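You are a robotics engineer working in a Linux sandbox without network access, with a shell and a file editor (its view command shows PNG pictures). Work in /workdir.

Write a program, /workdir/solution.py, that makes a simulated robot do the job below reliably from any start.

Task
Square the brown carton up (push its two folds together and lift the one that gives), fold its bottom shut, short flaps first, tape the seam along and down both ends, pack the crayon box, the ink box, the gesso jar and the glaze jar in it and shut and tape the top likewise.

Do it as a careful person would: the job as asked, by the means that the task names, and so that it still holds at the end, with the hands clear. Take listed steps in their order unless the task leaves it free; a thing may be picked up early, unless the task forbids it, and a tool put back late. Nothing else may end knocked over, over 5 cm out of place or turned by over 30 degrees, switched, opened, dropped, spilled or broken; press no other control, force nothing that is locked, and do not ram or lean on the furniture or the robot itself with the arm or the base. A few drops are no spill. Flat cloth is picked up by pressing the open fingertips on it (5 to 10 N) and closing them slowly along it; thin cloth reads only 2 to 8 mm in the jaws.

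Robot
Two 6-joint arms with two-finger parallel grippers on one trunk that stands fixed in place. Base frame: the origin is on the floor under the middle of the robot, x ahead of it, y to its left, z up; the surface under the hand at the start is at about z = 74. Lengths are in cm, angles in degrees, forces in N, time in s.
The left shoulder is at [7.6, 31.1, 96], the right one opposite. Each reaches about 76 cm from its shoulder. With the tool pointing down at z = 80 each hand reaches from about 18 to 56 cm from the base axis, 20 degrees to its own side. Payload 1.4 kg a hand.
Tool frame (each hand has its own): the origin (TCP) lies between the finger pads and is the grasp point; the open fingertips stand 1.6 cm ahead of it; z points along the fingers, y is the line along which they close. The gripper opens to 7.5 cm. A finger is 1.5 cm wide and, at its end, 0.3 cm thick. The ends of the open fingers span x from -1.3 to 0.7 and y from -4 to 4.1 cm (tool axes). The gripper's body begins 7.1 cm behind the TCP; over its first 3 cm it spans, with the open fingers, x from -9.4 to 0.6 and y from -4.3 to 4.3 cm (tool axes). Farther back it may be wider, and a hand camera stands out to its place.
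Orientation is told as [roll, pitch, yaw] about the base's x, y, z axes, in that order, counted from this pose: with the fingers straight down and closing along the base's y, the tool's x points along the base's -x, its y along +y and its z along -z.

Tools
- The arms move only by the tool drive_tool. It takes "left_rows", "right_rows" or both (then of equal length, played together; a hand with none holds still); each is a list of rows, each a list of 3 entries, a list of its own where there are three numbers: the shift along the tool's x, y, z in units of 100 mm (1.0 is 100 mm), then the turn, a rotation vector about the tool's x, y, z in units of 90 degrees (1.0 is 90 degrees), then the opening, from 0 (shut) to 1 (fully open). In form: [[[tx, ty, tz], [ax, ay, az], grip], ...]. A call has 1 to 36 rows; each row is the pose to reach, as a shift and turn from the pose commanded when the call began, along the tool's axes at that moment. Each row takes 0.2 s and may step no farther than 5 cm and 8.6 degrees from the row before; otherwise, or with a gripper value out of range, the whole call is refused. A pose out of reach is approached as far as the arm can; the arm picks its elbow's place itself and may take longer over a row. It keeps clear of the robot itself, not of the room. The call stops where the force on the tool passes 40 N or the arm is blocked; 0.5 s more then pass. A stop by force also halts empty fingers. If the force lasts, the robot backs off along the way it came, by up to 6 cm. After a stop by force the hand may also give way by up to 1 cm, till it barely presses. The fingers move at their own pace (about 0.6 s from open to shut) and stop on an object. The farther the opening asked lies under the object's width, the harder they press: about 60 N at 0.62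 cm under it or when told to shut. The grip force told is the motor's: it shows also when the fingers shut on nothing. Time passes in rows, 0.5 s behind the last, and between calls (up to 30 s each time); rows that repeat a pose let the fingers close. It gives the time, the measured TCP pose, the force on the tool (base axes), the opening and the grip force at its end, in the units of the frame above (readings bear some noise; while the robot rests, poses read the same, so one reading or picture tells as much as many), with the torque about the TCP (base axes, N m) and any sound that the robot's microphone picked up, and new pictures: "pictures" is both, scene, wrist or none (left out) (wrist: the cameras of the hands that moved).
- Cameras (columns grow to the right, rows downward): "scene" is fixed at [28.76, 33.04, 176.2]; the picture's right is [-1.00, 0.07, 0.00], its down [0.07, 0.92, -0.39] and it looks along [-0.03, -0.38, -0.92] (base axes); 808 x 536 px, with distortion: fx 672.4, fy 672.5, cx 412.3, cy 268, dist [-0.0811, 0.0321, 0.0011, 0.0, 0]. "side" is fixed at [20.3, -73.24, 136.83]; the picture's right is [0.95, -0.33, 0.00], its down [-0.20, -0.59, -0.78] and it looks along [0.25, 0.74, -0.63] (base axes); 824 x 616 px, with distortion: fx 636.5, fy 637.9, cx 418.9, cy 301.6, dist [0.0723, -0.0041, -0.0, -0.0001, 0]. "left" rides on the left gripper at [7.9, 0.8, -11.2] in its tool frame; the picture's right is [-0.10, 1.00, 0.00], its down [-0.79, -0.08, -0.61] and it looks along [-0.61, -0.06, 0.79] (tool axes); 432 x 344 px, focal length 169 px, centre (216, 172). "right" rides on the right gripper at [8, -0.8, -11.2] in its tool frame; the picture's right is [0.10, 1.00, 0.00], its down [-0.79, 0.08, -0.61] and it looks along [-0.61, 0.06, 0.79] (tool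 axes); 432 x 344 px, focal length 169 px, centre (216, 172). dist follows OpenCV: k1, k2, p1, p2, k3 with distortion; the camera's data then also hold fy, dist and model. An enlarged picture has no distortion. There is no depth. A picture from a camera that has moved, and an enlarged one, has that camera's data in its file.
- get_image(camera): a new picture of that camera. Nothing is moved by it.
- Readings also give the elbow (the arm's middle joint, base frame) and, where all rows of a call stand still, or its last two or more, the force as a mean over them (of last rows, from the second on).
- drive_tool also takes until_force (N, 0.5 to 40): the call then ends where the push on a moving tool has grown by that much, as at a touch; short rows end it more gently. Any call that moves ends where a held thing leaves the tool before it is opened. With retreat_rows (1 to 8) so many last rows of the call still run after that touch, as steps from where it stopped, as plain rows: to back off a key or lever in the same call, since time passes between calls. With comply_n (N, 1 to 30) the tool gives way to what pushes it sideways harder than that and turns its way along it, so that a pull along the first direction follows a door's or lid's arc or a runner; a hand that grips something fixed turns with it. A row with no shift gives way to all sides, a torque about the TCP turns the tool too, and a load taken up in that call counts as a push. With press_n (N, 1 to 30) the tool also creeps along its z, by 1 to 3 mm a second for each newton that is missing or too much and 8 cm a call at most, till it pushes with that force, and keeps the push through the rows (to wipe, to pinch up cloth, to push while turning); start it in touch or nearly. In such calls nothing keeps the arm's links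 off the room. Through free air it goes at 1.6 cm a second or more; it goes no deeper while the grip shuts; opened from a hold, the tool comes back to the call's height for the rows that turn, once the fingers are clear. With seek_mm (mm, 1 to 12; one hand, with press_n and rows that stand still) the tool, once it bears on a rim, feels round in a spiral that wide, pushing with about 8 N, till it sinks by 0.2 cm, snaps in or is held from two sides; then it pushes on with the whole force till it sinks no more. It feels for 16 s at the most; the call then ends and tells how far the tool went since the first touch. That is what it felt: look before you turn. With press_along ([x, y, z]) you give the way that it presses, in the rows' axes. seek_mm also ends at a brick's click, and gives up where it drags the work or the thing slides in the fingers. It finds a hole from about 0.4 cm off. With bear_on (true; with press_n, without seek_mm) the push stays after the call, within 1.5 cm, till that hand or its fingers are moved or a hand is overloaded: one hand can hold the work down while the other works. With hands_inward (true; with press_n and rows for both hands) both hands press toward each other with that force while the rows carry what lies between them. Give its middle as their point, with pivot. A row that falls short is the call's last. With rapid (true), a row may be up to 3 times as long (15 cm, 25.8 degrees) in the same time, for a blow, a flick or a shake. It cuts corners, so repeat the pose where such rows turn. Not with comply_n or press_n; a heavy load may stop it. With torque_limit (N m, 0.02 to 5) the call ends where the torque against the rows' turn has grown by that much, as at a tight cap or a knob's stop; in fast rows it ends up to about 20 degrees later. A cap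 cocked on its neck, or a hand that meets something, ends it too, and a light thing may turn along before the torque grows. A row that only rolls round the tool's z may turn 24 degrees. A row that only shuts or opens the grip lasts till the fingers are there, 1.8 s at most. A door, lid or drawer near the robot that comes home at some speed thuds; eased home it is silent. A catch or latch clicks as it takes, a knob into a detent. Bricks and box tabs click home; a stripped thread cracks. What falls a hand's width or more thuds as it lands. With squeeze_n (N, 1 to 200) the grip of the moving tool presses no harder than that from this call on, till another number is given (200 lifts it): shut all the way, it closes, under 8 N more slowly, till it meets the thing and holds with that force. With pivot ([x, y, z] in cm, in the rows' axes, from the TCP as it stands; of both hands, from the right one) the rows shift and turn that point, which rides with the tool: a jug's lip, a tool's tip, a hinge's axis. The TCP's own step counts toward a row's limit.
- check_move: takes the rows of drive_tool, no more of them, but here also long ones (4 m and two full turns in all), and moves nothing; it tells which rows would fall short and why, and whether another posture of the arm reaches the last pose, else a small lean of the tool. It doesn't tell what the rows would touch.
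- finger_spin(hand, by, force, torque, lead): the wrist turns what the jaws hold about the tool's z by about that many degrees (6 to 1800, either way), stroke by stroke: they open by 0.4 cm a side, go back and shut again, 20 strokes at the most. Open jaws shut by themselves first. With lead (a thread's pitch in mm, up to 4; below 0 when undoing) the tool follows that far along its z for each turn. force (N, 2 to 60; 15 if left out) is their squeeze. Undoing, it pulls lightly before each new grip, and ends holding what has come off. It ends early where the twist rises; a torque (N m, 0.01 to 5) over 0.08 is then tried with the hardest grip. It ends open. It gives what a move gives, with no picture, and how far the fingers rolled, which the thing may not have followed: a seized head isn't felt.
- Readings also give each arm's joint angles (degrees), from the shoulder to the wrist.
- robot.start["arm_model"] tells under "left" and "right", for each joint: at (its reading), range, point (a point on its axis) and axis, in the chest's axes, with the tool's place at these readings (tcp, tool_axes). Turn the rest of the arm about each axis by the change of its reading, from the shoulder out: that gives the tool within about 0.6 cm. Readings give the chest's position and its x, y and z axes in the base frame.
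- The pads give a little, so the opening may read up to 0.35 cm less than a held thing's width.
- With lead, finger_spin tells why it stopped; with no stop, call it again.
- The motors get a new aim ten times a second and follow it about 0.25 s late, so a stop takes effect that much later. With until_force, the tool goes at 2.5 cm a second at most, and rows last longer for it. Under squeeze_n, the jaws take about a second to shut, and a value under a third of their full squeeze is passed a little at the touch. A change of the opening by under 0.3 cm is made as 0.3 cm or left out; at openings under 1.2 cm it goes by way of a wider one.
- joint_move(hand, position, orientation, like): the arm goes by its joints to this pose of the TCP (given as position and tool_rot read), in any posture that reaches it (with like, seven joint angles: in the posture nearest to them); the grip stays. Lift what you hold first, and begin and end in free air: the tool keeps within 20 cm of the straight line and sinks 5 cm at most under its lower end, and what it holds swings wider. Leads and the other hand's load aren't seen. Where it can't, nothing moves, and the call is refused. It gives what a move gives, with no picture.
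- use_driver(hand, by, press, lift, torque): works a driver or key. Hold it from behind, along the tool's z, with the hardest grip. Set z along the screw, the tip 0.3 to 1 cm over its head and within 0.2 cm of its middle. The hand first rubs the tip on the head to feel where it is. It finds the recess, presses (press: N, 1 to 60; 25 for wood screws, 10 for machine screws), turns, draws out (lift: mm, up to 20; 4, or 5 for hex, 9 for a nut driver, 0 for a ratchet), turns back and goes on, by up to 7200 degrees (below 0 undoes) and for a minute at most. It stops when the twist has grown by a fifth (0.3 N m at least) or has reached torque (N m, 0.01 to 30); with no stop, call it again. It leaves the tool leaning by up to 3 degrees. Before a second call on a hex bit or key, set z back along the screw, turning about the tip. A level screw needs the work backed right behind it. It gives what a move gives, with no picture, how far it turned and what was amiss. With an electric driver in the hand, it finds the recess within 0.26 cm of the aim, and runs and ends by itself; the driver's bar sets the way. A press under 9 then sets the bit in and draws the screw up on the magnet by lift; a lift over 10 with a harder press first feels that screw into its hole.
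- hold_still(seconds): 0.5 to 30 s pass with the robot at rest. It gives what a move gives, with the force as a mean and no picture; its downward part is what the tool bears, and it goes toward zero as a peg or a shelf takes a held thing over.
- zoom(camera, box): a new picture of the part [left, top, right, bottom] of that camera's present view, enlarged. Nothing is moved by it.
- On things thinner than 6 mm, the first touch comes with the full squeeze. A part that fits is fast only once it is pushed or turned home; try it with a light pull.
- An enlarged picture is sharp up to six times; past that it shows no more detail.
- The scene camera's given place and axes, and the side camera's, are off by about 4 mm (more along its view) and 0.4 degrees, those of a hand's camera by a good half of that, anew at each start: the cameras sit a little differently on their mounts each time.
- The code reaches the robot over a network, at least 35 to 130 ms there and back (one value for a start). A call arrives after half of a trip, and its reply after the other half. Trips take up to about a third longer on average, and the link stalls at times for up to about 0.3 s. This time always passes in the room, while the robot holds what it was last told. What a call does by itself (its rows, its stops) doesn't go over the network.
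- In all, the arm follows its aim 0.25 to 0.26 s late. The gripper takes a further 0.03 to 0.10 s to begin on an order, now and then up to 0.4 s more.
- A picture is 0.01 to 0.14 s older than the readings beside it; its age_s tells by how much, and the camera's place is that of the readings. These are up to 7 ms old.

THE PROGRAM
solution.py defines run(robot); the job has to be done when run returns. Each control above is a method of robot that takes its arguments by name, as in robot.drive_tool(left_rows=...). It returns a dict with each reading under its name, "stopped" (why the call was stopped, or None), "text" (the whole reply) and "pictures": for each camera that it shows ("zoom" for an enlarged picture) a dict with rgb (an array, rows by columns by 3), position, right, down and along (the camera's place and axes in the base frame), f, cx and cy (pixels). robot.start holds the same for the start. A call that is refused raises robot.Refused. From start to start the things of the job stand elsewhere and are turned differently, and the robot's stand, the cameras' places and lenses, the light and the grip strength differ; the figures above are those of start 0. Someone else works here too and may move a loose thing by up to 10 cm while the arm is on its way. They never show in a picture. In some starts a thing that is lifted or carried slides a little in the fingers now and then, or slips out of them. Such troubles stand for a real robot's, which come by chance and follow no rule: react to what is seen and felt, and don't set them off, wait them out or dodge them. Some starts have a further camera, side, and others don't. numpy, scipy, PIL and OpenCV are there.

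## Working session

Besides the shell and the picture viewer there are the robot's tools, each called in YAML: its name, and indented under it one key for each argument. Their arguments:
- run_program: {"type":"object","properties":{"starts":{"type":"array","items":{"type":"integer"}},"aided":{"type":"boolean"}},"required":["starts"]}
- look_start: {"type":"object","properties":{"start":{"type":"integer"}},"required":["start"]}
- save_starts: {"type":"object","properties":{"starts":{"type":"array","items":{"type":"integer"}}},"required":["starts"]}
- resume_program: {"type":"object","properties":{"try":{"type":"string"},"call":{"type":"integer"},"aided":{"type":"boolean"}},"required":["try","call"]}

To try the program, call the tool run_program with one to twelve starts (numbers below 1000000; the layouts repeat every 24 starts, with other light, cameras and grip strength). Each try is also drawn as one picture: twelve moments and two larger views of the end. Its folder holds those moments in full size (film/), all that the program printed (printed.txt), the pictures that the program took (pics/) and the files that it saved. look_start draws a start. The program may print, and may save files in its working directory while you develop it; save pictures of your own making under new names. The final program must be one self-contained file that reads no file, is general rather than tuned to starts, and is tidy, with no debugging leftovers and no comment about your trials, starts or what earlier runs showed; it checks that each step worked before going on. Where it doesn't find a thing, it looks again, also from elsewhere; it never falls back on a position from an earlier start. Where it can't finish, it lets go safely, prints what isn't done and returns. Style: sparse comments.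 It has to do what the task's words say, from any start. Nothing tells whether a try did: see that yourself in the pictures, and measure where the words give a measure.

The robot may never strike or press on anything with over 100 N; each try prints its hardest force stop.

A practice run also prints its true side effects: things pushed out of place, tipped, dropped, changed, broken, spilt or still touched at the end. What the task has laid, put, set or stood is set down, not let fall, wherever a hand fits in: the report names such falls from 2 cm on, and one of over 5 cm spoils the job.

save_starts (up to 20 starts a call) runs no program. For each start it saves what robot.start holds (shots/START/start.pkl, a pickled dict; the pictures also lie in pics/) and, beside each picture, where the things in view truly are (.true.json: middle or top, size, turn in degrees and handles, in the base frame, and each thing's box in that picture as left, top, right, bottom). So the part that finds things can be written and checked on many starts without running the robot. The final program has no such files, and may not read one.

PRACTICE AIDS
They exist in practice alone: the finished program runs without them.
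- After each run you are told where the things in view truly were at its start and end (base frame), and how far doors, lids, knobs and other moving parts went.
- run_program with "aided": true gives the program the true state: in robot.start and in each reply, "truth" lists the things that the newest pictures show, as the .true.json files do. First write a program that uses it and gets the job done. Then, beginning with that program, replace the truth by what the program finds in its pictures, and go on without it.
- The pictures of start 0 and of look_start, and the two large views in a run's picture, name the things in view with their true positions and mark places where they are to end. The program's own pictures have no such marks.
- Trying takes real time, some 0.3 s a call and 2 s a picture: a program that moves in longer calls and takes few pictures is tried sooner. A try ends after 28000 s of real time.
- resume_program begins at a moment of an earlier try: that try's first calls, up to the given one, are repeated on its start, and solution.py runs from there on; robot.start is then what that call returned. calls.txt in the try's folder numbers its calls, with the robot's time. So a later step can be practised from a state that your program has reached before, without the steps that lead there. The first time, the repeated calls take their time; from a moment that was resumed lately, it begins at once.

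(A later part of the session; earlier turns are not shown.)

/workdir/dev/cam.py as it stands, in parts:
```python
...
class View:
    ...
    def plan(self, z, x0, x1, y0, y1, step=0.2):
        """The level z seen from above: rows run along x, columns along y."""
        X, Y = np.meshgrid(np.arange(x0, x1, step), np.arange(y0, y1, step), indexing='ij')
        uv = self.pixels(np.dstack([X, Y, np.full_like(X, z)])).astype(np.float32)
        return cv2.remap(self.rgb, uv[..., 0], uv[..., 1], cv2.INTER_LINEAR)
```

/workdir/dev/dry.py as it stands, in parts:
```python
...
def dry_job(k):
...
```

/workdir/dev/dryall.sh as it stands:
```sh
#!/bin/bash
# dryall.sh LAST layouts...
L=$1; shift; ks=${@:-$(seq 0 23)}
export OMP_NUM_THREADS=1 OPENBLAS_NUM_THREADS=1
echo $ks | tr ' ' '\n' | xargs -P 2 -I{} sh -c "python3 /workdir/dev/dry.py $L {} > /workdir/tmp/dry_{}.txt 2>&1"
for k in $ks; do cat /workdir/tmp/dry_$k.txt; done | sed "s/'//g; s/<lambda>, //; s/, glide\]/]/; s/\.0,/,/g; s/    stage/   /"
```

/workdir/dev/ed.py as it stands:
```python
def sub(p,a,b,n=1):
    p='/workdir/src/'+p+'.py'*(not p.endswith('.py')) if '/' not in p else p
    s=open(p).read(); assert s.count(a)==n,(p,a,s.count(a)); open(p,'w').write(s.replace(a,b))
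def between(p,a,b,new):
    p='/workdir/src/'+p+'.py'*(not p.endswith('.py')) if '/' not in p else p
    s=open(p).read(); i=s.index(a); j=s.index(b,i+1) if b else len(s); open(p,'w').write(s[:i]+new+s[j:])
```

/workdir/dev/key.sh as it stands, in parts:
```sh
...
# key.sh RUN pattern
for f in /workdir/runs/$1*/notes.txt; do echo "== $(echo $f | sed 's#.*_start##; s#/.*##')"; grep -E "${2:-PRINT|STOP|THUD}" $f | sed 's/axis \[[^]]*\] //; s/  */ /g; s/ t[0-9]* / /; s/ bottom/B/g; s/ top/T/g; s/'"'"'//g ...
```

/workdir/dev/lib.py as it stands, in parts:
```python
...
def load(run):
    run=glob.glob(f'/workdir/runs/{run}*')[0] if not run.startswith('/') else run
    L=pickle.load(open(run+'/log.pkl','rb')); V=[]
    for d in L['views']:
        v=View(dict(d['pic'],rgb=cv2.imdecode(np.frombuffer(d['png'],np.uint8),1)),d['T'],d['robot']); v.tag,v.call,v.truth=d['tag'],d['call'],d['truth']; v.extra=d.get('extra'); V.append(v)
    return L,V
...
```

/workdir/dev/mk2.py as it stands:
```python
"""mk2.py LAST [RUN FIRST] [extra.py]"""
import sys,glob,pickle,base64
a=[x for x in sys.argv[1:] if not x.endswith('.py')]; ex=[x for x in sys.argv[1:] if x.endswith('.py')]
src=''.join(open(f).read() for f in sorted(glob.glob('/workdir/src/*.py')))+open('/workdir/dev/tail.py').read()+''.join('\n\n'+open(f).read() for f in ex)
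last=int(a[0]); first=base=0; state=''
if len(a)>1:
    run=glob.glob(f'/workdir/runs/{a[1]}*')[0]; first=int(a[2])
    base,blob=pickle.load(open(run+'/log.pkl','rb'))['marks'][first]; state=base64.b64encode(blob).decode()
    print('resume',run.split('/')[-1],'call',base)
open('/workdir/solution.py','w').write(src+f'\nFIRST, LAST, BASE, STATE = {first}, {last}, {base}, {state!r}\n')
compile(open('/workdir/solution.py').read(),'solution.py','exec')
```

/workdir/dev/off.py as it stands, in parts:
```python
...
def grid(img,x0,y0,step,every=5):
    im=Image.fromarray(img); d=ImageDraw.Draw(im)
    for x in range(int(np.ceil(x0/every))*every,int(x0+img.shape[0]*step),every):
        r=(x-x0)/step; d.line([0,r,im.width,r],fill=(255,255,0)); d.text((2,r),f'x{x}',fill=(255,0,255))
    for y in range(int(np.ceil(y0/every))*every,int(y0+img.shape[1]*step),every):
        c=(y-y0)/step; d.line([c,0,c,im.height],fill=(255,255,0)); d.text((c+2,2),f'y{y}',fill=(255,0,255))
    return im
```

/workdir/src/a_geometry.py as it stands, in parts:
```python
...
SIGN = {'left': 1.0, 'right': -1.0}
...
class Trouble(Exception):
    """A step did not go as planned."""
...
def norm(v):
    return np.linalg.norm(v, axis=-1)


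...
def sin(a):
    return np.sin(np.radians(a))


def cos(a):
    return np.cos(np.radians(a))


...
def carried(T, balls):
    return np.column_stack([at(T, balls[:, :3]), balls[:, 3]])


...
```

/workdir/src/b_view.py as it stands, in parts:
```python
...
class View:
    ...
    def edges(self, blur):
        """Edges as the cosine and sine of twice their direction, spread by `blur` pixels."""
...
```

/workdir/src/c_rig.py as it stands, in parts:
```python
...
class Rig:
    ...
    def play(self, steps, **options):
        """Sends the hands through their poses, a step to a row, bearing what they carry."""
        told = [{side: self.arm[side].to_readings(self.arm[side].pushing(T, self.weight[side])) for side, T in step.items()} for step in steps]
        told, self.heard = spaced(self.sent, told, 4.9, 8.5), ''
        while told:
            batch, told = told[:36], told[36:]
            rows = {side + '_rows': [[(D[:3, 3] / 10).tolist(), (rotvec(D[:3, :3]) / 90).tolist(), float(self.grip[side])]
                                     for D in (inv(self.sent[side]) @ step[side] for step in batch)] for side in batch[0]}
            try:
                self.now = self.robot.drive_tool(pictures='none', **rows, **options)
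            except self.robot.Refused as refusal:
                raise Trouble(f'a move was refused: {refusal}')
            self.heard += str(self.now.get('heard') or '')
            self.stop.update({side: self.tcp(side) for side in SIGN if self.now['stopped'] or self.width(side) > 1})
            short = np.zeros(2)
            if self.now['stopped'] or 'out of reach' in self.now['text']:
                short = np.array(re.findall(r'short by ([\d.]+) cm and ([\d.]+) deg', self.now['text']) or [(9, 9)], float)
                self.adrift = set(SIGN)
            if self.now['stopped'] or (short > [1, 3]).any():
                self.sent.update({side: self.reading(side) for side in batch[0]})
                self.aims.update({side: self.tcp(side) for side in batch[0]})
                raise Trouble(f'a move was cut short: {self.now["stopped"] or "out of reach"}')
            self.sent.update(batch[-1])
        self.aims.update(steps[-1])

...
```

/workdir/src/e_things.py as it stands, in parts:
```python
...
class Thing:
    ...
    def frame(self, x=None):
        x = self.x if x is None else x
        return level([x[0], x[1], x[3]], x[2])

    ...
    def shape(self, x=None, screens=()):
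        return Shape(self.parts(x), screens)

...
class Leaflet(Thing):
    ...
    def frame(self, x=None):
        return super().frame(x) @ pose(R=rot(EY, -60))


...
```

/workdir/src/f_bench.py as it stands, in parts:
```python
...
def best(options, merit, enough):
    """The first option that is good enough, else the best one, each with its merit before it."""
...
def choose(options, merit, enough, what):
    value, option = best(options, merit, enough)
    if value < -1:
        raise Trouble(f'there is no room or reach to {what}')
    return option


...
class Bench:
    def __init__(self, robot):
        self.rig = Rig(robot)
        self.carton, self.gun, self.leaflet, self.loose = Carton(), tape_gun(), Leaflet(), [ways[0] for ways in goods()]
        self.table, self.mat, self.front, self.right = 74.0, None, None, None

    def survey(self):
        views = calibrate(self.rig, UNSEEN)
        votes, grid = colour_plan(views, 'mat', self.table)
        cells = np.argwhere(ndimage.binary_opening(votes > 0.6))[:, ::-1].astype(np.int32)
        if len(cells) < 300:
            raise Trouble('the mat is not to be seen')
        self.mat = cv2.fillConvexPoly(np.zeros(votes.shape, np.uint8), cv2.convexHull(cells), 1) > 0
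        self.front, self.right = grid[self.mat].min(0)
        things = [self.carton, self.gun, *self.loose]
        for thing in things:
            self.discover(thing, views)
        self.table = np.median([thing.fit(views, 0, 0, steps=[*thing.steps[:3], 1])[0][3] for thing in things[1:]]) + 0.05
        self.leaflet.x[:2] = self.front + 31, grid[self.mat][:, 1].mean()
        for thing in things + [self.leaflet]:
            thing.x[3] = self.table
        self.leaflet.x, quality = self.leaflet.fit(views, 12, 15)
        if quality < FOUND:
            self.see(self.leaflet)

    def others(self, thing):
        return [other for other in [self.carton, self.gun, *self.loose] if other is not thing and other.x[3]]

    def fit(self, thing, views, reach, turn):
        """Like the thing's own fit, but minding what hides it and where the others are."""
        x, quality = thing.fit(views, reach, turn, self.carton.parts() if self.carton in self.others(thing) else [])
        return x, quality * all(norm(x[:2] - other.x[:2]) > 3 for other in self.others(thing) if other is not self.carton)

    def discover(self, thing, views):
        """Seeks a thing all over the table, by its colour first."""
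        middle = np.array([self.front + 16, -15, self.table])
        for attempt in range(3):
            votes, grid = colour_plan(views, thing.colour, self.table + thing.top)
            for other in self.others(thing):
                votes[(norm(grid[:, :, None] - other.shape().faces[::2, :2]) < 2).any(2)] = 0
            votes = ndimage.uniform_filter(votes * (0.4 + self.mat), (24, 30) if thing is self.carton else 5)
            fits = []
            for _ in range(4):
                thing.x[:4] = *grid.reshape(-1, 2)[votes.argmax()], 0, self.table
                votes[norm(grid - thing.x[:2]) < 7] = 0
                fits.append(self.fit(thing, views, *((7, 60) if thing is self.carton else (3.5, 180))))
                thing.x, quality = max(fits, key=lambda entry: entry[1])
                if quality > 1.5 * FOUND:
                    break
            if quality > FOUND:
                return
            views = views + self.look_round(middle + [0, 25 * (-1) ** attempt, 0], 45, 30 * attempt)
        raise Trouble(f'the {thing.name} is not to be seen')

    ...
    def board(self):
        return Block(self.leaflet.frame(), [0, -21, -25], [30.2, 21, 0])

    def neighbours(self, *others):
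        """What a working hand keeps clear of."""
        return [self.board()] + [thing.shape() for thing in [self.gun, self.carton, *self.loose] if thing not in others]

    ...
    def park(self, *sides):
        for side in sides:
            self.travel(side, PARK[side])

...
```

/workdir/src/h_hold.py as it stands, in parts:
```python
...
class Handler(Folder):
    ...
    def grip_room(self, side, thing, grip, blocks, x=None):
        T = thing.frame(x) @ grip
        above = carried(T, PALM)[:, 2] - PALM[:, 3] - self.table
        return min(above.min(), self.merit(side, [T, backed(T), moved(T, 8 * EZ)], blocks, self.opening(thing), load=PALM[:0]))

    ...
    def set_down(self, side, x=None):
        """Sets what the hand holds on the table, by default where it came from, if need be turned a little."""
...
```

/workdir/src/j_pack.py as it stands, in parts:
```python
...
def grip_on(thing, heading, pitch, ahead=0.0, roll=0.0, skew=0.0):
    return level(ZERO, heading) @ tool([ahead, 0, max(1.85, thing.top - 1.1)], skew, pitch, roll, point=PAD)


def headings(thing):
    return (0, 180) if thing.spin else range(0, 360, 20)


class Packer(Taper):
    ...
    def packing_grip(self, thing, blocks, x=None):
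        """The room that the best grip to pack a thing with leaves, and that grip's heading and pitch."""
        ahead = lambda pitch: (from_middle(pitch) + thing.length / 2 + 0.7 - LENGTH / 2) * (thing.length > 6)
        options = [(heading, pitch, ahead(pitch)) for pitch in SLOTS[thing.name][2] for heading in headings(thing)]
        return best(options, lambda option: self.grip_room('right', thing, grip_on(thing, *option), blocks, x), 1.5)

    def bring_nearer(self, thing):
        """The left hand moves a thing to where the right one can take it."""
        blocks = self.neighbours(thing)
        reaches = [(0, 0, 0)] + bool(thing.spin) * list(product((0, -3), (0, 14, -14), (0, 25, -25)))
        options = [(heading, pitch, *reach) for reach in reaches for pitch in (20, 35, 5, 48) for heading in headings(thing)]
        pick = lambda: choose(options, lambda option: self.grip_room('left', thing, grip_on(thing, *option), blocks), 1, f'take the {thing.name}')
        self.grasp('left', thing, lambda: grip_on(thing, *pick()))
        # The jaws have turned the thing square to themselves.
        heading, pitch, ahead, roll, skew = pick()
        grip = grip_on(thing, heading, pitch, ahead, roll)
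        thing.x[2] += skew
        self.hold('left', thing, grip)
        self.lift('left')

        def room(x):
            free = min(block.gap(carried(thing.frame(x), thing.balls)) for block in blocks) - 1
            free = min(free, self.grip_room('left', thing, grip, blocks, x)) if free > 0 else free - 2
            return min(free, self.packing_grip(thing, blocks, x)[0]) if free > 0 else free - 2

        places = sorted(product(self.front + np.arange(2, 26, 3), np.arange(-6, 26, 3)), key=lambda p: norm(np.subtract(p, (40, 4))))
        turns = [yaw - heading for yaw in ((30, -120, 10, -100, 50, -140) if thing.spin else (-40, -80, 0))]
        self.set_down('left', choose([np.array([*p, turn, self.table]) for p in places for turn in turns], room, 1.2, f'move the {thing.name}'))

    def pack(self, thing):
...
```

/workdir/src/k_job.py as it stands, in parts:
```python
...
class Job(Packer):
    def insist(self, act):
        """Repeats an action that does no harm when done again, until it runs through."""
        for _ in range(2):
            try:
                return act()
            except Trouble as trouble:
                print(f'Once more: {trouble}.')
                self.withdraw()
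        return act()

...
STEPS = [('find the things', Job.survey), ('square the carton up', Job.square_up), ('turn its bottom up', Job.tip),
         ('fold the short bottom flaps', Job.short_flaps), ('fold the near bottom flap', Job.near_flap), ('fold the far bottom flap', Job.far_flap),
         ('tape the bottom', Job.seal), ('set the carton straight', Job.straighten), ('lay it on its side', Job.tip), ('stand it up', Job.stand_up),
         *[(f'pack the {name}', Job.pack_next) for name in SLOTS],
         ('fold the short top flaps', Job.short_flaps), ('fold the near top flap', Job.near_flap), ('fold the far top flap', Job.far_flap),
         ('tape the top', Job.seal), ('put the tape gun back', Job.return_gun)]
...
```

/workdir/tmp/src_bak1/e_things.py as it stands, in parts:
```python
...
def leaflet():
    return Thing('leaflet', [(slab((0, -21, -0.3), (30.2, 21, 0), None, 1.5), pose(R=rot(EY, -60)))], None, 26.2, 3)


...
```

```bash
cd /workdir; cat > tmp/matrect.py <<'E'
import pickle,glob,zlib,numpy as np,sys
sys.path.insert(0,'/workdir')
src=''.join(open(f).read() for f in sorted(glob.glob('/workdir/src/*.py')))
exec(src)
X,Y=np.mgrid[15:95,-80:50]; grid=np.dstack([X,Y])
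out=[]
for d in sorted(glob.glob('runs/05[67]_*')+glob.glob('runs/063_*')):
    L=pickle.load(open(d+'/log.pkl','rb'))
    if 1 not in L['marks']: continue
    st=pickle.loads(zlib.decompress(L['marks'][1][1]))[3]
    m=st['mat']; n=int(d.split('start')[1])
    g=grid[m]; lo,hi=g.min(0),g.max(0)
    out.append((n%24,n,lo,hi,hi-lo,round(m.sum()/np.prod(hi-lo+1),2), np.round(st['leaflet'][3]['x'][:2])))
for o in sorted(out,key=lambda o:o[:2]): print(*o)
E
python3 tmp/matrect.py
```

```text
0 72 [ 23 -53] [59 21] [36 74] 0.93 [ 54. -16.]
1 49 [ 33 -51] [69 21] [36 72] 0.96 [ 64. -16.]
2 50 [ 38 -52] [73 21] [35 73] 0.97 [ 68. -17.]
3 51 [ 33 -48] [69 26] [36 74] 0.9 [ 64. -12.]
4 52 [ 38 -48] [74 26] [36 74] 0.9 [ 69. -12.]
5 53 [ 28 -52] [65 21] [37 73] 0.99 [ 59. -16.]
6 54 [ 33 -48] [69 26] [36 74] 0.96 [ 63. -12.]
7 55 [ 28 -56] [64 16] [36 72] 0.97 [ 59. -21.]
8 80 [ 38 -62] [73 11] [35 73] 0.98 [ 69. -27.]
9 57 [ 34 -47] [70 26] [36 73] 0.98 [ 65. -12.]
10 58 [ 34 -47] [70 26] [36 73] 0.95 [ 65. -12.]
11 59 [ 33 -57] [69 16] [36 73] 0.93 [ 64. -22.]
12 36 [ 28 -59] [65 16] [37 75] 0.94 [ 59. -22.]
12 60 [ 28 -58] [64 16] [36 74] 0.91 [ 59. -21.]
13 37 [ 29 -51] [65 21] [36 72] 0.99 [ 60. -16.]
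13 61 [ 29 -52] [64 21] [35 73] 0.98 [ 60. -17.]
14 38 [ 37 -47] [73 26] [36 73] 0.88 [ 68. -14.]
14 62 [ 38 -47] [74 26] [36 73] 0.88 [ 69. -14.]
15 39 [ 28 -46] [65 26] [37 72] 0.97 [ 59. -12.]
15 63 [ 28 -47] [64 26] [36 73] 0.98 [ 59. -12.]
16 40 [ 33 -48] [68 26] [35 74] 0.93 [ 64. -12.]
16 64 [ 33 -47] [68 21] [35 68] 0.91 [ 64. -11.]
17 41 [ 33 -52] [68 21] [35 73] 0.98 [ 64. -17.]
17 65 [ 33 -52] [69 21] [36 73] 0.95 [ 64. -16.]
18 66 [ 39 -46] [74 25] [35 71] 0.93 [ 69. -11.]
18 90 [ 38 -46] [74 26] [36 72] 0.96 [ 69. -11.]
19 43 [ 33 -62] [70 12] [37 74] 0.94 [ 64. -26.]
19 67 [ 33 -63] [70 11] [37 74] 0.96 [ 64. -27.]
20 44 [ 28 -48] [64 26] [36 74] 0.98 [ 59. -12.]
20 68 [ 28 -48] [64 26] [36 74] 0.98 [ 59. -11.]
21 45 [ 38 -57] [73 10] [35 67] 0.84 [ 69. -22.]
21 69 [ 38 -58] [74 16] [36 74] 0.93 [ 69. -22.]
22 46 [ 33 -48] [69 26] [36 74] 0.92 [ 64. -12.]
22 70 [ 33 -48] [69 26] [36 74] 0.91 [ 64. -12.]
23 47 [ 34 -57] [70 16] [36 73] 0.95 [ 65. -22.]
23 71 [ 33 -58] [69 16] [36 74] 0.92 [ 64. -22.]
```

```bash
cd /workdir; cp -r src tmp/src_bak5; python3 - <<'E'
import sys; sys.path.insert(0,'dev')
from ed import *
sub('f_bench',"self.table, self.mat, self.front, self.right = 74.0, None, None, None","self.table, self.mat, self.front, self.right = 74.0, None, None, None")
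sub('f_bench',"""        cells = np.argwhere(ndimage.binary_opening(votes > 0.6))[:, ::-1].astype(np.int32)
        if len(cells) < 300:
            raise Trouble('the mat is not to be seen')
        self.mat = cv2.fillConvexPoly(np.zeros(votes.shape, np.uint8), cv2.convexHull(cells), 1) > 0
        self.front, self.right = grid[self.mat].min(0)
""","""        cells = grid[ndimage.binary_opening(votes > 0.6)]
        if len(cells) < 300:
            raise Trouble('the mat is not to be seen')
        self.mat = np.array([cells.min(0), cells.max(0)])
        self.front, self.right = self.mat[0]
""")
sub('f_bench',"self.front + 31, grid[self.mat][:, 1].mean()","self.front + 31, self.mat[:, 1].mean()")
sub('f_bench',"""    def others(self, thing):
""",'''    def inland(self, P):
        """How far points lie inside the mat's edges."""
        return np.minimum(P[..., :2] - self.mat[0], self.mat[1] - P[..., :2]).min(-1)

    def others(self, thing):
''')
sub('f_bench','''        """Like the thing's own fit, but minding what hides it and where the others are."""''','''        """Like the thing's own fit, but minding what hides it, where the others are and where the mat ends."""''')
sub('f_bench',"""        return x, quality * all(norm(x[:2] - other.x[:2]) > 3 for other in self.others(thing) if other is not self.carton)
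""","""        alone = all(norm(x[:2] - other.x[:2]) > 3 for other in self.others(thing) if other is not self.carton)
        return x, quality * alone * (1 if self.inland(x) > -5 else 0.6)
""")
sub('f_bench',"votes * (0.4 + self.mat)","votes * (0.4 + (self.inland(grid) >= 0))")
sub('j_pack',"""        self.set_down('left', choose([np.array([*p, turn, self.table]) for p in places for turn in turns], room, 1.2, f'move the {thing.name}'))
""","""        places = [np.array([*p, turn, self.table]) for p in places for turn in turns]
        places = [x for x in places if self.inland(carried(thing.frame(x), thing.balls)).min() > 1.5]
        self.set_down('left', choose(places, room, 1.2, f'move the {thing.name}'))
""")
E
grep -n "\.mat\b" src/*.py dev/*.py | cut -c1-170; ls tmp/*leaf* pics 2>/dev/null | head -20; cat dev/dry.py | head -120
```

```text
src/f_bench.py:37:        self.table, self.mat, self.front, self.right = 74.0, None, None, None
src/f_bench.py:45:        self.mat = np.array([cells.min(0), cells.max(0)])
src/f_bench.py:46:        self.front, self.right = self.mat[0]
src/f_bench.py:51:        self.leaflet.x[:2] = self.front + 31, self.mat[:, 1].mean()
src/f_bench.py:60:        return np.minimum(P[..., :2] - self.mat[0], self.mat[1] - P[..., :2]).min(-1)
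pics:
"""Kinematic dry run: dry.py LAST layouts..."""
exec(open('/workdir/dev/lib.py').read())
import traceback
START=pickle.load(open('/workdir/shots/0/start.pkl','rb')); LAY=pickle.load(open('/workdir/tmp/layouts.pkl','rb'))
class Fake:
    class Refused(Exception): pass
    start=START
    def __init__(self): self.rows=0; self.calls=0
choose0=choose
def dry_job(k):
    f=Fake(); j=Job(f); rig=j.rig; j.worst={}; j.stage=0; j.trace=[]
    j.table,j.front,j.right=LAY[k]['table'],LAY[k]['front'],LAY[k].get('right',LAY[k]['x']['tape gun'][1]-4)
    for t in [j.carton,j.gun,j.leaflet]+j.loose: t.x=LAY[k]['x'][t.name].copy()
    rig.sent={s:rig.arm[s].to_readings(PARK[s]) for s in SIGN}; rig.free=dict(PARK); rig.aims=dict(PARK); rig.grip=dict.fromkeys(SIGN,0.0)
    rig.tcp=lambda s:rig.free[s]; rig.fake_width={}
    rig.width=lambda s:max(rig.grip[s]*SPAN,rig.fake_width.get(s,0.3))
    rig.wait=lambda s:None
    def note(key,v,info=''):
        key=(j.stage,key)
        if key not in j.worst or v<j.worst[key][0]: j.worst[key]=(v,info)
    def play(steps,**o):
        n=len(steps); f.rows+=n+3; f.calls+=1; rig.heard='rip'+'snap'*(sys._getframe(2).f_locals.get('out',0)>=6)
        who=[fr.name for fr in traceback.extract_stack()[-5:-1]]
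        for i,step in enumerate(steps):
            for s,T in step.items():
                rig.free[s]=rig.aims[s]=T; q=rig.arm[s].joints(T); note('margin '+s[0],rig.arm[s].margin(q),[q.round().tolist(),who[-3:]])
            if i%2==0 or i==n-1:
                B={s:rig.balls(s) for s in SIGN}; note('arms',ball_gap(B['left'],B['right']),who[-2:])
                for s in step:
                    note('leaflet',j.board().gap(B[s]),who[-3:]); note('trunk',min(b.gap(B[s][:-5]) for b in TRUNK)); U=rig.balls(s,False); note('table',(U[14:,2]-U[14:,3]).min()-j.table+0.3,who[-3:])
                    if not set(who[-3:-1])&{'grasp','let_go','slide_gun','settle','jaws','set_down','lift'}:
                        for t in j.loose+[j.gun]:
                            if t not in [h[0] for h in j.held.values()]: note(t.name[:4],j.shapes(t).gap(B[s]),who[-3:])
                    if who[-2]=='travel' or 'leave_carton' in who: note('carton',j.shapes(j.carton).gap(B[s][B[s][:,3]>1.05]),who[-4:])
        j.trace.append((j.stage,dict(rig.free),dict(rig.grip),j.carton.x.copy()))
    cache={}
    def shapes(t):
        key=(t.name,tuple(t.x),getattr(t,'lying',0),str(getattr(t,'lower',0)))
        if key not in cache: cache[key]=t.shape()
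        return cache[key]
    j.shapes=shapes
    rig.play=play; j.see=lambda *a,**k:[]; j.look=lambda *a,**k:[]
    j.inspect=lambda *a,**k:j.look_round(j.carton.shape().middle,28)
    j.inside=lambda t:(1,j.park('left'),j.watch('right',np.r_[j.carton.x[:2],j.table],bearing(rig.arm['right'].base-np.r_[j.carton.x[:2],0]),(3,10)),note('peer',2-norm(rig.camera_pose('right')[:2,3]-j.carton.x[:2])/4)); j.seam_taped=lambda:(j.inspect(),j.watch('right',at(j.carton.rim(),-END*EY),j.carton.x[2]-135,(45,55,35),45),note('end',unit(rig.camera_pose('right')[:3,3]-at(j.carton.rim(),-11*EY))@-j.carton.rim()[:3,1]))
    turn=j.turn; j.turn=lambda g,t:(j.grasps.append('lturn%d'%j.stage) if not t and j.stage!=7 else 0,turn(g,t))
    j.fake=f; j.gauge_gun=lambda:None
    grasp=j.grasp
    def grasp2(side,thing,grip):
        rig.fake_width[side]=thing.width; j.grasps.append(side[0]+':'+thing.name[:3]); return grasp(side,thing,grip)
    unload=j.unload
    def unload2(side):
        unload(side); rig.fake_width[side]=0.3
    j.grasp,j.unload=grasp2,unload2; j.grasps=[]
    def choose2(options,merit,enough,what):
        o=choose0(options,merit,enough,what)
        if what!='look': note(what,merit(o),np.round(np.hstack(o),0).astype(int).tolist() if not isinstance(o,np.ndarray) or o.ndim==1 else '')
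        return o
    globals()['choose']=choose2
    # no softness here: the aim is the pose
    for s in SIGN: rig.arm[s].pushing=lambda T,*l:T
    j.achieve=lambda act,done,*k:(act(),j.inspect() if 'tip' in done.__qualname__ else done())
    return j
def report(j,limits={'end':0.2,'margin l':4,'margin r':4,'arms':1.5,'table':0.3}):
    for (st,key),(v,info) in j.worst.items():
        if v<limits.get(key,0.3): print('    stage',st,key,'%.1f'%v,info)
if __name__=='__main__':
    last=int(sys.argv[1])
    for k in map(int,sys.argv[2:] or LAY):
        j=dry_job(k); t0=time.time()
        if os.path.exists('/workdir/dev/dry_patch.py'): exec(open('/workdir/dev/dry_patch.py').read())
        try:
            spots=[]
            for j.stage in range(1,min(last+1,len(STEPS))):
                STEPS[j.stage][1](j)
                if j.stage in (2,5,9,16): spots.append(j.carton.x[:3].round().astype(int).tolist())
        except Trouble as e: print('  TROUBLE',j.stage,e)
        print(k,'calls',j.fake.calls,'time %.0f'%(j.fake.rows*0.2),'cpu %.0f'%(time.time()-t0),str(spots).replace(' ',''),*[g for g in j.grasps if g[0]=='l']); report(j)
```

```bash
cd /workdir; python3 - <<'E'
import sys; sys.path.insert(0,'dev')
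from ed import *
sub('j_pack',".min() > 1.5]",".min() > 2.5]")
s=open('dev/dry.py').read()
s=s.replace("    rig.sent={s:rig.arm","    ly=j.leaflet.x[1]; j.mat=np.array([[j.front,ly-36],[j.front+36,ly+37.5]]); j.right=ly-36\n    rig.sent={s:rig.arm",1)
s=s.replace("    j.grasp,j.unload=grasp2,unload2; j.grasps=[]","""    j.grasp,j.unload=grasp2,unload2; j.grasps=[]
    sd=j.set_down
    def sd2(side,x=None):
        if side=='left': j.grasps.append('l>%d,%d(%d)'%(x[0],x[1],j.inland(x)))
        return sd(side,x)
    j.set_down=sd2""",1)
open('dev/dry.py','w').write(s)
E
dev/dryall.sh 13 2>&1 | grep -v "square\]" | cut -c1-200
```

```text
0 calls 226 time 570 cpu 12 [[40,-12,0],[37,-22,35],[40,-22,10]] l:ink l>40,3(17)
    9 take the carton 0.2 [40, -22, 10]
    9 margin r 3.2 [[-21, 6, 172, -41, 25, -35.0], [turn]]
1 calls 239 time 589 cpu 9 [[41,-12,0],[41,-16,45],[43,-19,20]] l:cra l>47,15(6) l:ink l>47,6(14)
2 calls 252 time 607 cpu 9 [[46,-12,0],[45,-16,45],[45,-20,15]] l:cra l>52,0(14) l:cra l>52,0(14) l:ink l>55,3(17)
    6 end 0.1 
3 calls 239 time 586 cpu 10 [[41,-12,0],[41,-16,45],[44,-18,20]] l:cra l>41,6(8) l:ink l>41,6(8)
4 calls 265 time 656 cpu 9 [[46,-12,0],[45,-16,45],[43,-19,20]] l:cra l>43,3(5) l:ink l>49,6(11) l:ges l>43,3(5) l:gla l>43,3(5)
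    6 end 0.1 
5 calls 226 time 559 cpu 8 [[41,-13,0],[40,-16,45],[41,-20,10]] l:gla l>39,3(11)
6 calls 239 time 593 cpu 9 [[41,-12,0],[41,-16,45],[43,-19,20]] l:cra l>49,3(17) l:ink l>49,6(17)
7 calls 226 time 558 cpu 8 [[41,-14,0],[40,-16,45],[40,-22,10]] l:ink l>44,6(10)
8 calls 239 time 586 cpu 9 [[46,-19,0],[44,-19,45],[45,-24,10]] l:cra l>55,-3(14) l:ink l>55,6(5)
    6 end 0.1 
9 calls 239 time 583 cpu 9 [[42,-12,0],[42,-16,45],[43,-19,20]] l:cra l>45,6(11) l:ink l>45,6(11)
10 calls 252 time 619 cpu 10 [[42,-12,0],[42,-16,45],[44,-18,20]] l:cra l>39,6(5) l:ink l>39,6(5) l:ges l>39,3(5)
11 calls 239 time 585 cpu 8 [[42,-14,0],[42,-16,45],[42,-20,10]] l:cra l>48,3(13) l:ink l>48,3(13)
12 calls 226 time 561 cpu 8 [[43,-16,0],[41,-16,45],[40,-22,10]] l:ink l>42,3(12)
13 calls 226 time 560 cpu 8 [[41,-12,0],[41,-16,45],[42,-20,10]] l:ink l>40,3(11)
14 calls 239 time 593 cpu 8 [[45,-12,0],[45,-16,45],[44,-19,20]] l:cra l>42,3(5) l:ink l>45,3(8)
15 calls 226 time 557 cpu 9 [[41,-12,0],[41,-16,45],[45,-18,20]] l:ink l>39,6(11)
    11 margin r 3.6 [[16, 33, 66, 84, 55, -95.0], [hover, travel, travel]]
16 calls 252 time 617 cpu 8 [[41,-12,0],[41,-16,45],[43,-19,15]] l:cra l>41,3(8) l:ink l>41,3(8) l:ges l>41,3(8)
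17 calls 226 time 561 cpu 7 [[41,-13,0],[41,-16,45],[42,-20,15]] l:gla l>41,3(8)
18 calls 239 time 592 cpu 10 [[47,-12,0],[45,-16,45],[44,-18,20]] l:cra l>50,6(11) l:ink l>53,6(14)
    6 end 0.1 
19 calls 213 time 531 cpu 7 [[41,-19,0],[41,-20,50],[41,-22,10]]
    6 end 0.1 
20 calls 239 time 583 cpu 9 [[41,-12,0],[41,-16,45],[44,-19,15]] l:cra l>39,3(11) l:ink l>39,3(11)
21 calls 239 time 584 cpu 9 [[46,-18,0],[45,-18,45],[45,-24,10]] l:cra l>52,9(6) l:ink l>52,9(6)
    1 take the folds 0.1 [-4, 22, 35]
    6 end 0.1 
22 calls 252 time 621 cpu 10 [[41,-12,0],[41,-16,45],[44,-18,20]] l:cra l>41,3(8) l:ink l>50,6(17) l:gla l>41,3(8)
23 calls 226 time 560 cpu 7 [[42,-13,0],[42,-16,45],[42,-20,10]] l:ink l>48,3(12)
```

```bash
cd /workdir; python3 - <<'E'
import sys; sys.path.insert(0,'dev')
from ed import *
sub('j_pack',"""        for _ in range(2):
            if plan()[0] < 0.6:
""","""        for least in (0.6, 0):
            if plan()[0] < least:
""")
E
grep -h -c "" runs/05[0-7]*/notes.txt | wc -l; for f in runs/05[0-7]*/notes.txt runs/063*/notes.txt; do grep -H "PRINT" $f | grep -v "not to be seen" | sed 's#runs/##; s#/notes.txt:# #; s/PRINT Trying again: //; s/a move was cut short: //' | cut -c1-120 | head -4; done | head -70
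```

```text
33
054_start27 #223 t500 there is no room or reach to take the carton.
054_start27 #228 t510 there is no room or reach to take the carton.
056_start37 #64 t136 the carton did not give.
056_start37 #460 t1105 stopped in row 5 (right hand): the held thing left the tool; the commanded pose is now the measur
056_start37 #549 t1308 the tape gun is not seen in the hand.
056_start41 #364 t831 the fingers missed the glaze jar.
056_start44 #189 t484 out of reach.
056_start44 #251 t613 out of reach.
056_start44 #303 t730 out of reach.
056_start45 #140 t388 a pose is out of reach of the right arm.
056_start45 #146 t403 a pose is out of reach of the right arm.
056_start45 #152 t418 a pose is out of reach of the right arm.
056_start46 #273 t674 the crayon box is out of reach.
056_start47 #160 t419 stopped in row 5 (right hand): the held thing left the tool; the commanded pose is now the measure
056_start47 #277 t690 the crayon box is out of reach.
056_start66 #313 t751 the fingers missed the ink box.
056_start66 #328 t769 stopped in row 10 (left hand): the held thing left the tool; the commanded pose is now the measure
057_start55 #359 t872 stopped in row 13 (right hand): the held thing left the tool; the commanded pose is now the measur
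057_start58 #160 t400 stopped in row 5 (right hand): the held thing left the tool; the commanded pose is now the measure
057_start58 #325 t779 stopped in row 14 (left hand): the held thing left the tool; the commanded pose is now the measure
057_start58 #551 t1272 a pose is out of reach of the right arm.
057_start58 #551 t1272 PRINT Once more: a pose is out of reach of the right arm.
057_start72 #89 t213 there is no room or reach to take the carton.
057_start72 #94 t228 there is no room or reach to take the carton.
057_start72 #99 t242 there is no room or reach to take the carton.
057_start80 #108 t271 stopped in row 21 (right hand): the force on the tool passed its limit at 41 N (the readings are f
057_start80 #160 t388 a pose is out of reach of the left arm.
057_start80 #165 t398 a pose is out of reach of the left arm.
057_start80 #170 t407 a pose is out of reach of the left arm.
063_start62 #272 t700 the fingers missed the crayon box.
063_start64 #309 t817 stopped in row 1 (left hand): the held thing left the tool; the commanded pose is now the measured
063_start64 #326 t841 stopped in row 21 (left hand): the held thing left the tool; the commanded pose is now the measure
063_start67 #319 t789 stopped in row 5 (right hand): the held thing left the tool; the commanded pose is now the measure
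063_start68 #280 t723 the fingers missed the crayon box.
063_start69 #338 t797 there is no room or reach to take the crayon box.
063_start69 #385 t859 the crayon box is out of reach.
063_start69 #388 t863 there is no room or reach to take the crayon box.
063_start69 #415 t901 there is no room or reach to take the crayon box.
063_start71 #309 t776 stopped in row 4 (right hand): the held thing left the tool; the commanded pose is now the measure
063_start71 #467 t1104 the tape gun does not sit well in the hand.
063_start90 #312 t776 the fingers missed the ink box.
```

```bash
cd /workdir; cat > tmp/mc_moved.py <<'E'
import sys; A=sys.argv[1:]; sys.argv=['x']
__name__='mc'
exec(open('/workdir/dev/dry.py').read())
rng=np.random.default_rng(int(A[0]))
res=[]
for k in map(int,A[1:]):
    j=dry_job(k)
    for j.stage in range(1,10): STEPS[j.stage][1](j)
    j.park(*SIGN)
    for n in range(4):
        thing=j.loose[0]; x0=thing.x.copy()
        for trial in range(5):
            for _ in range(200):
                base=x0[:2] if trial<3 else np.array([j.front+8,3])
                a=rng.uniform(0,360); thing.x=np.r_[base+rng.uniform(5,10)*np.array([cos(a),sin(a)]),x0[2]+rng.uniform(-15,15) if trial<3 else rng.uniform(0,180),x0[3]]
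                E=np.column_stack([thing.shape().edges,np.zeros(len(thing.shape().edges))])
                gap=min(b.gap(E) for b in j.neighbours(thing))
                if gap>1 and j.inland(thing.x)>2: break
            else: continue
            blocks=j.neighbours(thing)
            r=j.packing_grip(thing,blocks)[0]; l=np.nan
            if r<0.6:
                reaches = [(0, 0, 0)] + bool(thing.spin) * list(product((0, -3), (0, 14, -14), (0, 25, -25)))
                options = [(heading, pitch, *reach) for reach in reaches for pitch in (20, 35, 5, 48) for heading in headings(thing)]
                l=best(options,lambda option: j.grip_room('left', thing, grip_on(thing, *option), blocks),1)[0]
            res.append((r,l))
            if r<0.6 and l<0.3:
                gaps={t.name[:4]:round(float(t.shape().gap(E)),1) for t in [j.carton]+j.loose if t is not thing and t.shape().gap(E)<8}
                print(k,thing.name,thing.x[:3].round(),'r %.1f l %.1f'%(r,l),gaps,'leaf %.1f'%j.board().gap(E),flush=True)
        j.loose.remove(thing)
R=np.array(res); print('n',len(R),'right ok',(R[:,0]>=0.6).mean(),'fail',((R[:,0]<0.6)&(R[:,1]<-1)).mean(),'tight',((R[:,0]<0.6)&(R[:,1]<0.3)).mean())
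E
export OMP_NUM_THREADS=1 OPENBLAS_NUM_THREADS=1
(python3 tmp/mc_moved.py 1 $(seq 0 11) > tmp/mc1.txt 2>&1 & python3 tmp/mc_moved.py 2 $(seq 12 23) > tmp/mc2.txt 2>&1; wait); cat tmp/mc1.txt tmp/mc2.txt | cut -c1-150
```

```text
n 240 right ok 0.4791666666666667 fail 0.0 tight 0.0
19 ink box [  54.   -7. -176.] r 0.1 l 0.2 {'cart': 2.1, 'gess': 7.3} leaf 5.4
22 crayon box [61. 13. 69.] r -25.2 l -0.5 {'ink ': 1.6} leaf 1.5
22 crayon box [60. 10. 75.] r -20.3 l -0.0 {'ink ': 1.5} leaf 1.5
n 239 right ok 0.4811715481171548 fail 0.0 tight 0.012552301255230125
```

```bash
cd /workdir; python3 dev/mk2.py 18
```

```text
(no output)
```

run_program:
  starts: [73,74,75,76,77,78,79,81,82,93,96,104]
  aided: true

```text
start 73: the program ran to its end; ended at 1261 s after 524 calls; force stops 0; side effects: none; picture: runs/064_start73/film.png
truly, at the start (base frame, cm): brown carton middle [42.5, -8.3, 74.2], turned -82.0 degrees; crayon box middle [46.6, 11.0, 75.2], turned -83.0 degrees; brown carton inside top [38.1, -9.0, 82.3], turned -82.0 degrees; ink box middle [57.9, 9.6, 75.8], turned -174.0 degrees; gesso jar middle [37.0, 8.4, 76.0], turned -86.0 degrees; glaze jar middle [38.2, 18.5, 76.0], turned 20.0 degrees; brown carton left bottom flap middle [33.4, -6.6, 74.8], turned to 0.0 degrees (shut 90.0, open 0.0); brown carton front bottom flap middle [33.5, -9.6, 74.2], turned to 0.0 degrees (shut 90.0, open 0.0); brown carton left wall middle [42.1, -5.4, 74.8], turned to 2.0 degrees (shut 90.0, open 0.0); brown carton back bottom flap middle [35.7, -25.4, 75.1], turned to 0.0 degrees (shut 90.0, open 0.0); brown carton right bottom flap middle [36.5, -28.4, 74.5], turned to -0.0 degrees (shut 90.0, open 0.0); brown carton back wall middle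 [44.8, -24.2, 75.1], turned to 178.0 degrees (shut 90.0, open 0.0); brown carton right wall middle [45.2, -27.2, 74.5], turned to 2.0 degrees (shut 90.0, open 0.0); brown carton left top flap middle [50.7, -4.1, 74.8], turned to 0.0 degrees (shut 90.0, open 0.0); brown carton front top flap middle [51.6, -7.0, 74.2], turned to 0.0 degrees (shut 90.0, open 0.0); brown carton back top flap middle [53.8, -22.9, 75.1], turned to 0.0 degrees (shut 90.0, open 0.0)
truly, at the end (base frame, cm): brown carton middle [47.0, -10.2, 79.2], turned -45.0 degrees; crayon box middle [40.3, -9.9, 75.9], turned -48.0 degrees; brown carton inside top [41.3, -16.0, 74.8], turned -45.0 degrees; ink box middle [35.3, -14.1, 76.5], turned -45.0 degrees; gesso jar middle [46.6, -16.4, 76.7], turned -128.0 degrees; glaze jar middle [44.1, -22.9, 76.7], turned -49.0 degrees; ledge peg middle [37.5, -79.0, 75.8], turned -90.0 degrees; easel top rail middle [50.0, -59.5, 74.7], turned 0.0 degrees; red tape gun middle [49.5, -47.4, 76.9], turned -4.0 degrees; easel mast middle [50.4, -65.0, 74.6], turned -90.0 degrees; easel upright middle [50.5, -70.0, 74.7], turned -90.0 degrees; ledge peg middle [37.5, -83.5, 75.8], turned -90.0 degrees; brown carton back wall middle [35.5, -21.8, 79.2], turned to 90.2 degrees (shut 90.0, open 0.0); easel upright middle [50.5, -75.0, 74.7], turned -90.0 degrees; brown carton back top flap middle [38.4, -18.9, 84.3], turned to 90.1 degrees (shut 90.0, open 0.0); brown carton right top flap middle [46.3, -21.1, 83.9], turned to 89.9 degrees (shut 90.0, open 0.0)
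truly, parts that move: brown carton left bottom flap turns from 90 (shut) to 0 (open) degrees: 0 at the start, 0 to 115.8 on the way, 89.7 at the end; brown carton front bottom flap turns from 90 (shut) to 0 (open) degrees: 0 at the start, -0.5 to 90.3 on the way, 90 at the end; brown carton left wall turns from 90 (shut) to 0 (open) degrees: 2 at the start, 2 to 135 on the way, 89.8 at the end; brown carton back bottom flap turns from 90 (shut) to 0 (open) degrees: 0 at the start, -1.2 to 90.3 on the way, 90 at the end; brown carton right bottom flap turns from 90 (shut) to 0 (open) degrees: -0 at the start, -0 to 117.8 on the way, 89.7 at the end; brown carton back wall turns from 90 (shut) to 0 (open) degrees: 178 at the start, 45 to 178 on the way, 90.2 at the end; brown carton right wall turns from 90 (shut) to 0 (open) degrees: 2 at the start, 2 to 135 on the way, 89.8 at the end; brown carton left top flap turns from 90 (shut) to 0 (open) degrees: 0 at the start, -1.3 to 113.6 on the way, 89.9 at the end
ok 524 1261 2569

start 74: the program ran to its end; ended at 1239 s after 525 calls; force stops 0; side effects: none; picture: runs/064_start74/film.png
truly, at the start (base frame, cm): crayon box middle [56.3, 12.7, 75.2], turned -86.0 degrees; brown carton inside top [40.6, -12.4, 82.3], turned -80.0 degrees; ink box middle [65.9, 11.0, 75.8], turned -129.0 degrees; gesso jar middle [47.1, 7.7, 76.0], turned -53.0 degrees; glaze jar middle [40.6, 17.0, 76.0], turned 91.0 degrees; brown carton left bottom flap middle [35.8, -10.2, 74.8], turned to 0.0 degrees (shut 90.0, open 0.0); brown carton front bottom flap middle [36.0, -13.2, 74.2], turned to 0.0 degrees (shut 90.0, open 0.0); brown carton back bottom flap middle [38.9, -29.0, 75.1], turned to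 0.0 degrees (shut 90.0, open 0.0); brown carton left wall middle [44.4, -8.6, 74.8], turned to 2.0 degrees (shut 90.0, open 0.0); brown carton right bottom flap middle [39.8, -31.8, 74.5], turned to -0.0 degrees (shut 90.0, open 0.0); brown carton back wall middle [47.8, -27.3, 75.1], turned to 178.0 degrees (shut 90.0, open 0.0); brown carton right wall middle [48.4, -30.3, 74.5], turned to 2.0 degrees (shut 90.0, open 0.0); brown carton left top flap middle [53.0, -7.0, 74.8], turned to 0.0 degrees (shut 90.0, open 0.0); brown carton front top flap middle [53.9, -9.9, 74.2], turned to 0.0 degrees (shut 90.0, open 0.0); brown carton back top flap middle [56.8, -25.6, 75.1], turned to 0.0 degrees (shut 90.0, open 0.0); brown carton right top flap middle [57.0, -28.7, 74.5], turned to -0.0 degrees (shut 90.0, open 0.0)
truly, at the end (base frame, cm): brown carton middle [51.2, -10.1, 79.2], turned -41.0 degrees; crayon box middle [44.0, -10.6, 75.9], turned 137.0 degrees; brown carton inside top [45.9, -16.3, 74.8], turned -41.0 degrees; ink box middle [39.6, -14.5, 76.5], turned -38.0 degrees; gesso jar middle [52.0, -16.3, 76.7], turned -108.0 degrees; glaze jar middle [49.0, -22.1, 76.7], turned 30.0 degrees; ledge peg middle [42.5, -79.0, 75.8], turned -90.0 degrees; easel top rail middle [55.0, -59.5, 74.7], turned 0.0 degrees; brown carton back wall middle [40.5, -22.5, 79.2], turned to 90.2 degrees (shut 90.0, open 0.0); easel mast middle [55.4, -65.0, 74.6], turned -90.0 degrees; easel upright middle [55.5, -70.0, 74.7], turned -90.0 degrees; red tape gun middle [56.2, -47.3, 76.9], turned 3.0 degrees; brown carton back top flap middle [43.2, -19.4, 84.3], turned to 90.1 degrees (shut 90.0, open 0.0)
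truly, parts that move: brown carton left bottom flap turns from 90 (shut) to 0 (open) degrees: 0 at the start, 0 to 120.8 on the way, 89.7 at the end; brown carton front bottom flap turns from 90 (shut) to 0 (open) degrees: 0 at the start, -0.6 to 90.3 on the way, 90 at the end; brown carton back bottom flap turns from 90 (shut) to 0 (open) degrees: 0 at the start, -1 to 90.3 on the way, 90 at the end; brown carton left wall turns from 90 (shut) to 0 (open) degrees: 2 at the start, 2 to 135 on the way, 89.8 at the end; brown carton right bottom flap turns from 90 (shut) to 0 (open) degrees: -0 at the start, -0 to 117.1 on the way, 89.7 at the end; brown carton back wall turns from 90 (shut) to 0 (open) degrees: 178 at the start, 45 to 178 on the way, 90.2 at the end; brown carton right wall turns from 90 (shut) to 0 (open) degrees: 2 at the start, 2 to 135 on the way, 89.8 at the end; brown carton left top flap turns from 90 (shut) to 0 (open) degrees: 0 at the start, -1.4 to 115.8 on the way, 90 at the end
ok 525 1238 2538

start 75: the program ran to its end; ended at 1327 s after 579 calls; force stops 0; side effects: none; picture: runs/064_start75/film.png
truly, at the start (base frame, cm): crayon box middle [48.5, 17.5, 75.2], turned -87.0 degrees; brown carton inside top [44.5, -3.5, 82.3], turned -90.0 degrees; ink box middle [63.5, 19.2, 75.8], turned -75.0 degrees; gesso jar middle [33.9, 15.5, 76.0], turned 64.0 degrees; glaze jar middle [37.8, 24.0, 76.0], turned -117.0 degrees; brown carton front bottom flap middle [39.9, -3.5, 74.2], turned to 0.0 degrees (shut 90.0, open 0.0); brown carton left bottom flap middle [40.3, -0.5, 74.8], turned to 0.0 degrees (shut 90.0, open 0.0); brown carton back bottom flap middle [39.9, -19.5, 75.1], turned to 0.0 degrees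 (shut 90.0, open 0.0); brown carton right bottom flap middle [40.2, -22.5, 74.5], turned to -0.0 degrees (shut 90.0, open 0.0); brown carton left wall middle [49.0, -0.5, 74.8], turned to 2.0 degrees (shut 90.0, open 0.0); brown carton back wall middle [49.0, -19.5, 75.1], turned to 178.0 degrees (shut 90.0, open 0.0); brown carton right wall middle [49.0, -22.5, 74.5], turned to 2.0 degrees (shut 90.0, open 0.0); brown carton left top flap middle [57.7, -0.5, 74.8], turned to 0.0 degrees (shut 90.0, open 0.0); brown carton front top flap middle [58.1, -3.5, 74.2], turned to 0.0 degrees (shut 90.0, open 0.0); brown carton back top flap middle [58.1, -19.5, 75.1], turned to 0.0 degrees (shut 90.0, open 0.0); brown carton right top flap middle [57.7, -22.5, 74.5], turned to -0.0 degrees (shut 90.0, open 0.0)
truly, at the end (base frame, cm): brown carton middle [47.7, -8.3, 79.2], turned -45.0 degrees; crayon box middle [40.8, -8.2, 75.9], turned -47.0 degrees; brown carton inside top [41.9, -14.1, 74.8], turned -45.0 degrees; ink box middle [35.9, -12.0, 76.5], turned 139.0 degrees; gesso jar middle [47.2, -14.4, 76.7], turned 2.0 degrees; glaze jar middle [44.5, -20.8, 76.7], turned 166.0 degrees; ledge peg middle [37.5, -74.0, 75.8], turned -90.0 degrees; ledge peg middle [37.5, -78.5, 75.8], turned -90.0 degrees; easel top rail middle [50.0, -54.5, 74.7], turned 0.0 degrees; easel mast middle [50.4, -60.0, 74.6], turned -90.0 degrees; easel upright middle [50.5, -65.0, 74.7], turned -90.0 degrees; easel upright middle [50.5, -70.0, 74.7], turned -90.0 degrees; brass rail nut middle [37.5, -84.0, 74.7], turned 180.0 degrees; red tape gun middle [51.2, -40.8, 76.9], turned 1.0 degrees; brown carton back wall middle [36.2, -20.0, 79.2], turned to 90.3 degrees (shut 90.0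, open 0.0); brown carton back top flap middle [39.0, -17.1, 84.3], turned to 90.1 degrees (shut 90.0, open 0.0)
truly, parts that move: brown carton front bottom flap turns from 90 (shut) to 0 (open) degrees: 0 at the start, -1 to 90.3 on the way, 90 at the end; brown carton left bottom flap turns from 90 (shut) to 0 (open) degrees: 0 at the start, 0 to 116.8 on the way, 89.7 at the end; brown carton back bottom flap turns from 90 (shut) to 0 (open) degrees: 0 at the start, -0.8 to 90.3 on the way, 90 at the end; brown carton right bottom flap turns from 90 (shut) to 0 (open) degrees: -0 at the start, -0 to 115.9 on the way, 89.7 at the end; brown carton left wall turns from 90 (shut) to 0 (open) degrees: 2 at the start, 2 to 135 on the way, 89.7 at the end; brown carton back wall turns from 90 (shut) to 0 (open) degrees: 178 at the start, 45 to 178 on the way, 90.3 at the end; brown carton right wall turns from 90 (shut) to 0 (open) degrees: 2 at the start, 2 to 135 on the way, 89.7 at the end; brown carton left top flap turns from 90 (shut) to 0 (open) degrees: 0 at the start, -1.4 to 115.4 on the way, 90 at the end
ok 579 1327 2674

start 76: the program ran to its end; ended at 1424 s after 607 calls; force stops 0; side effects: none; picture: runs/064_start76/film.png
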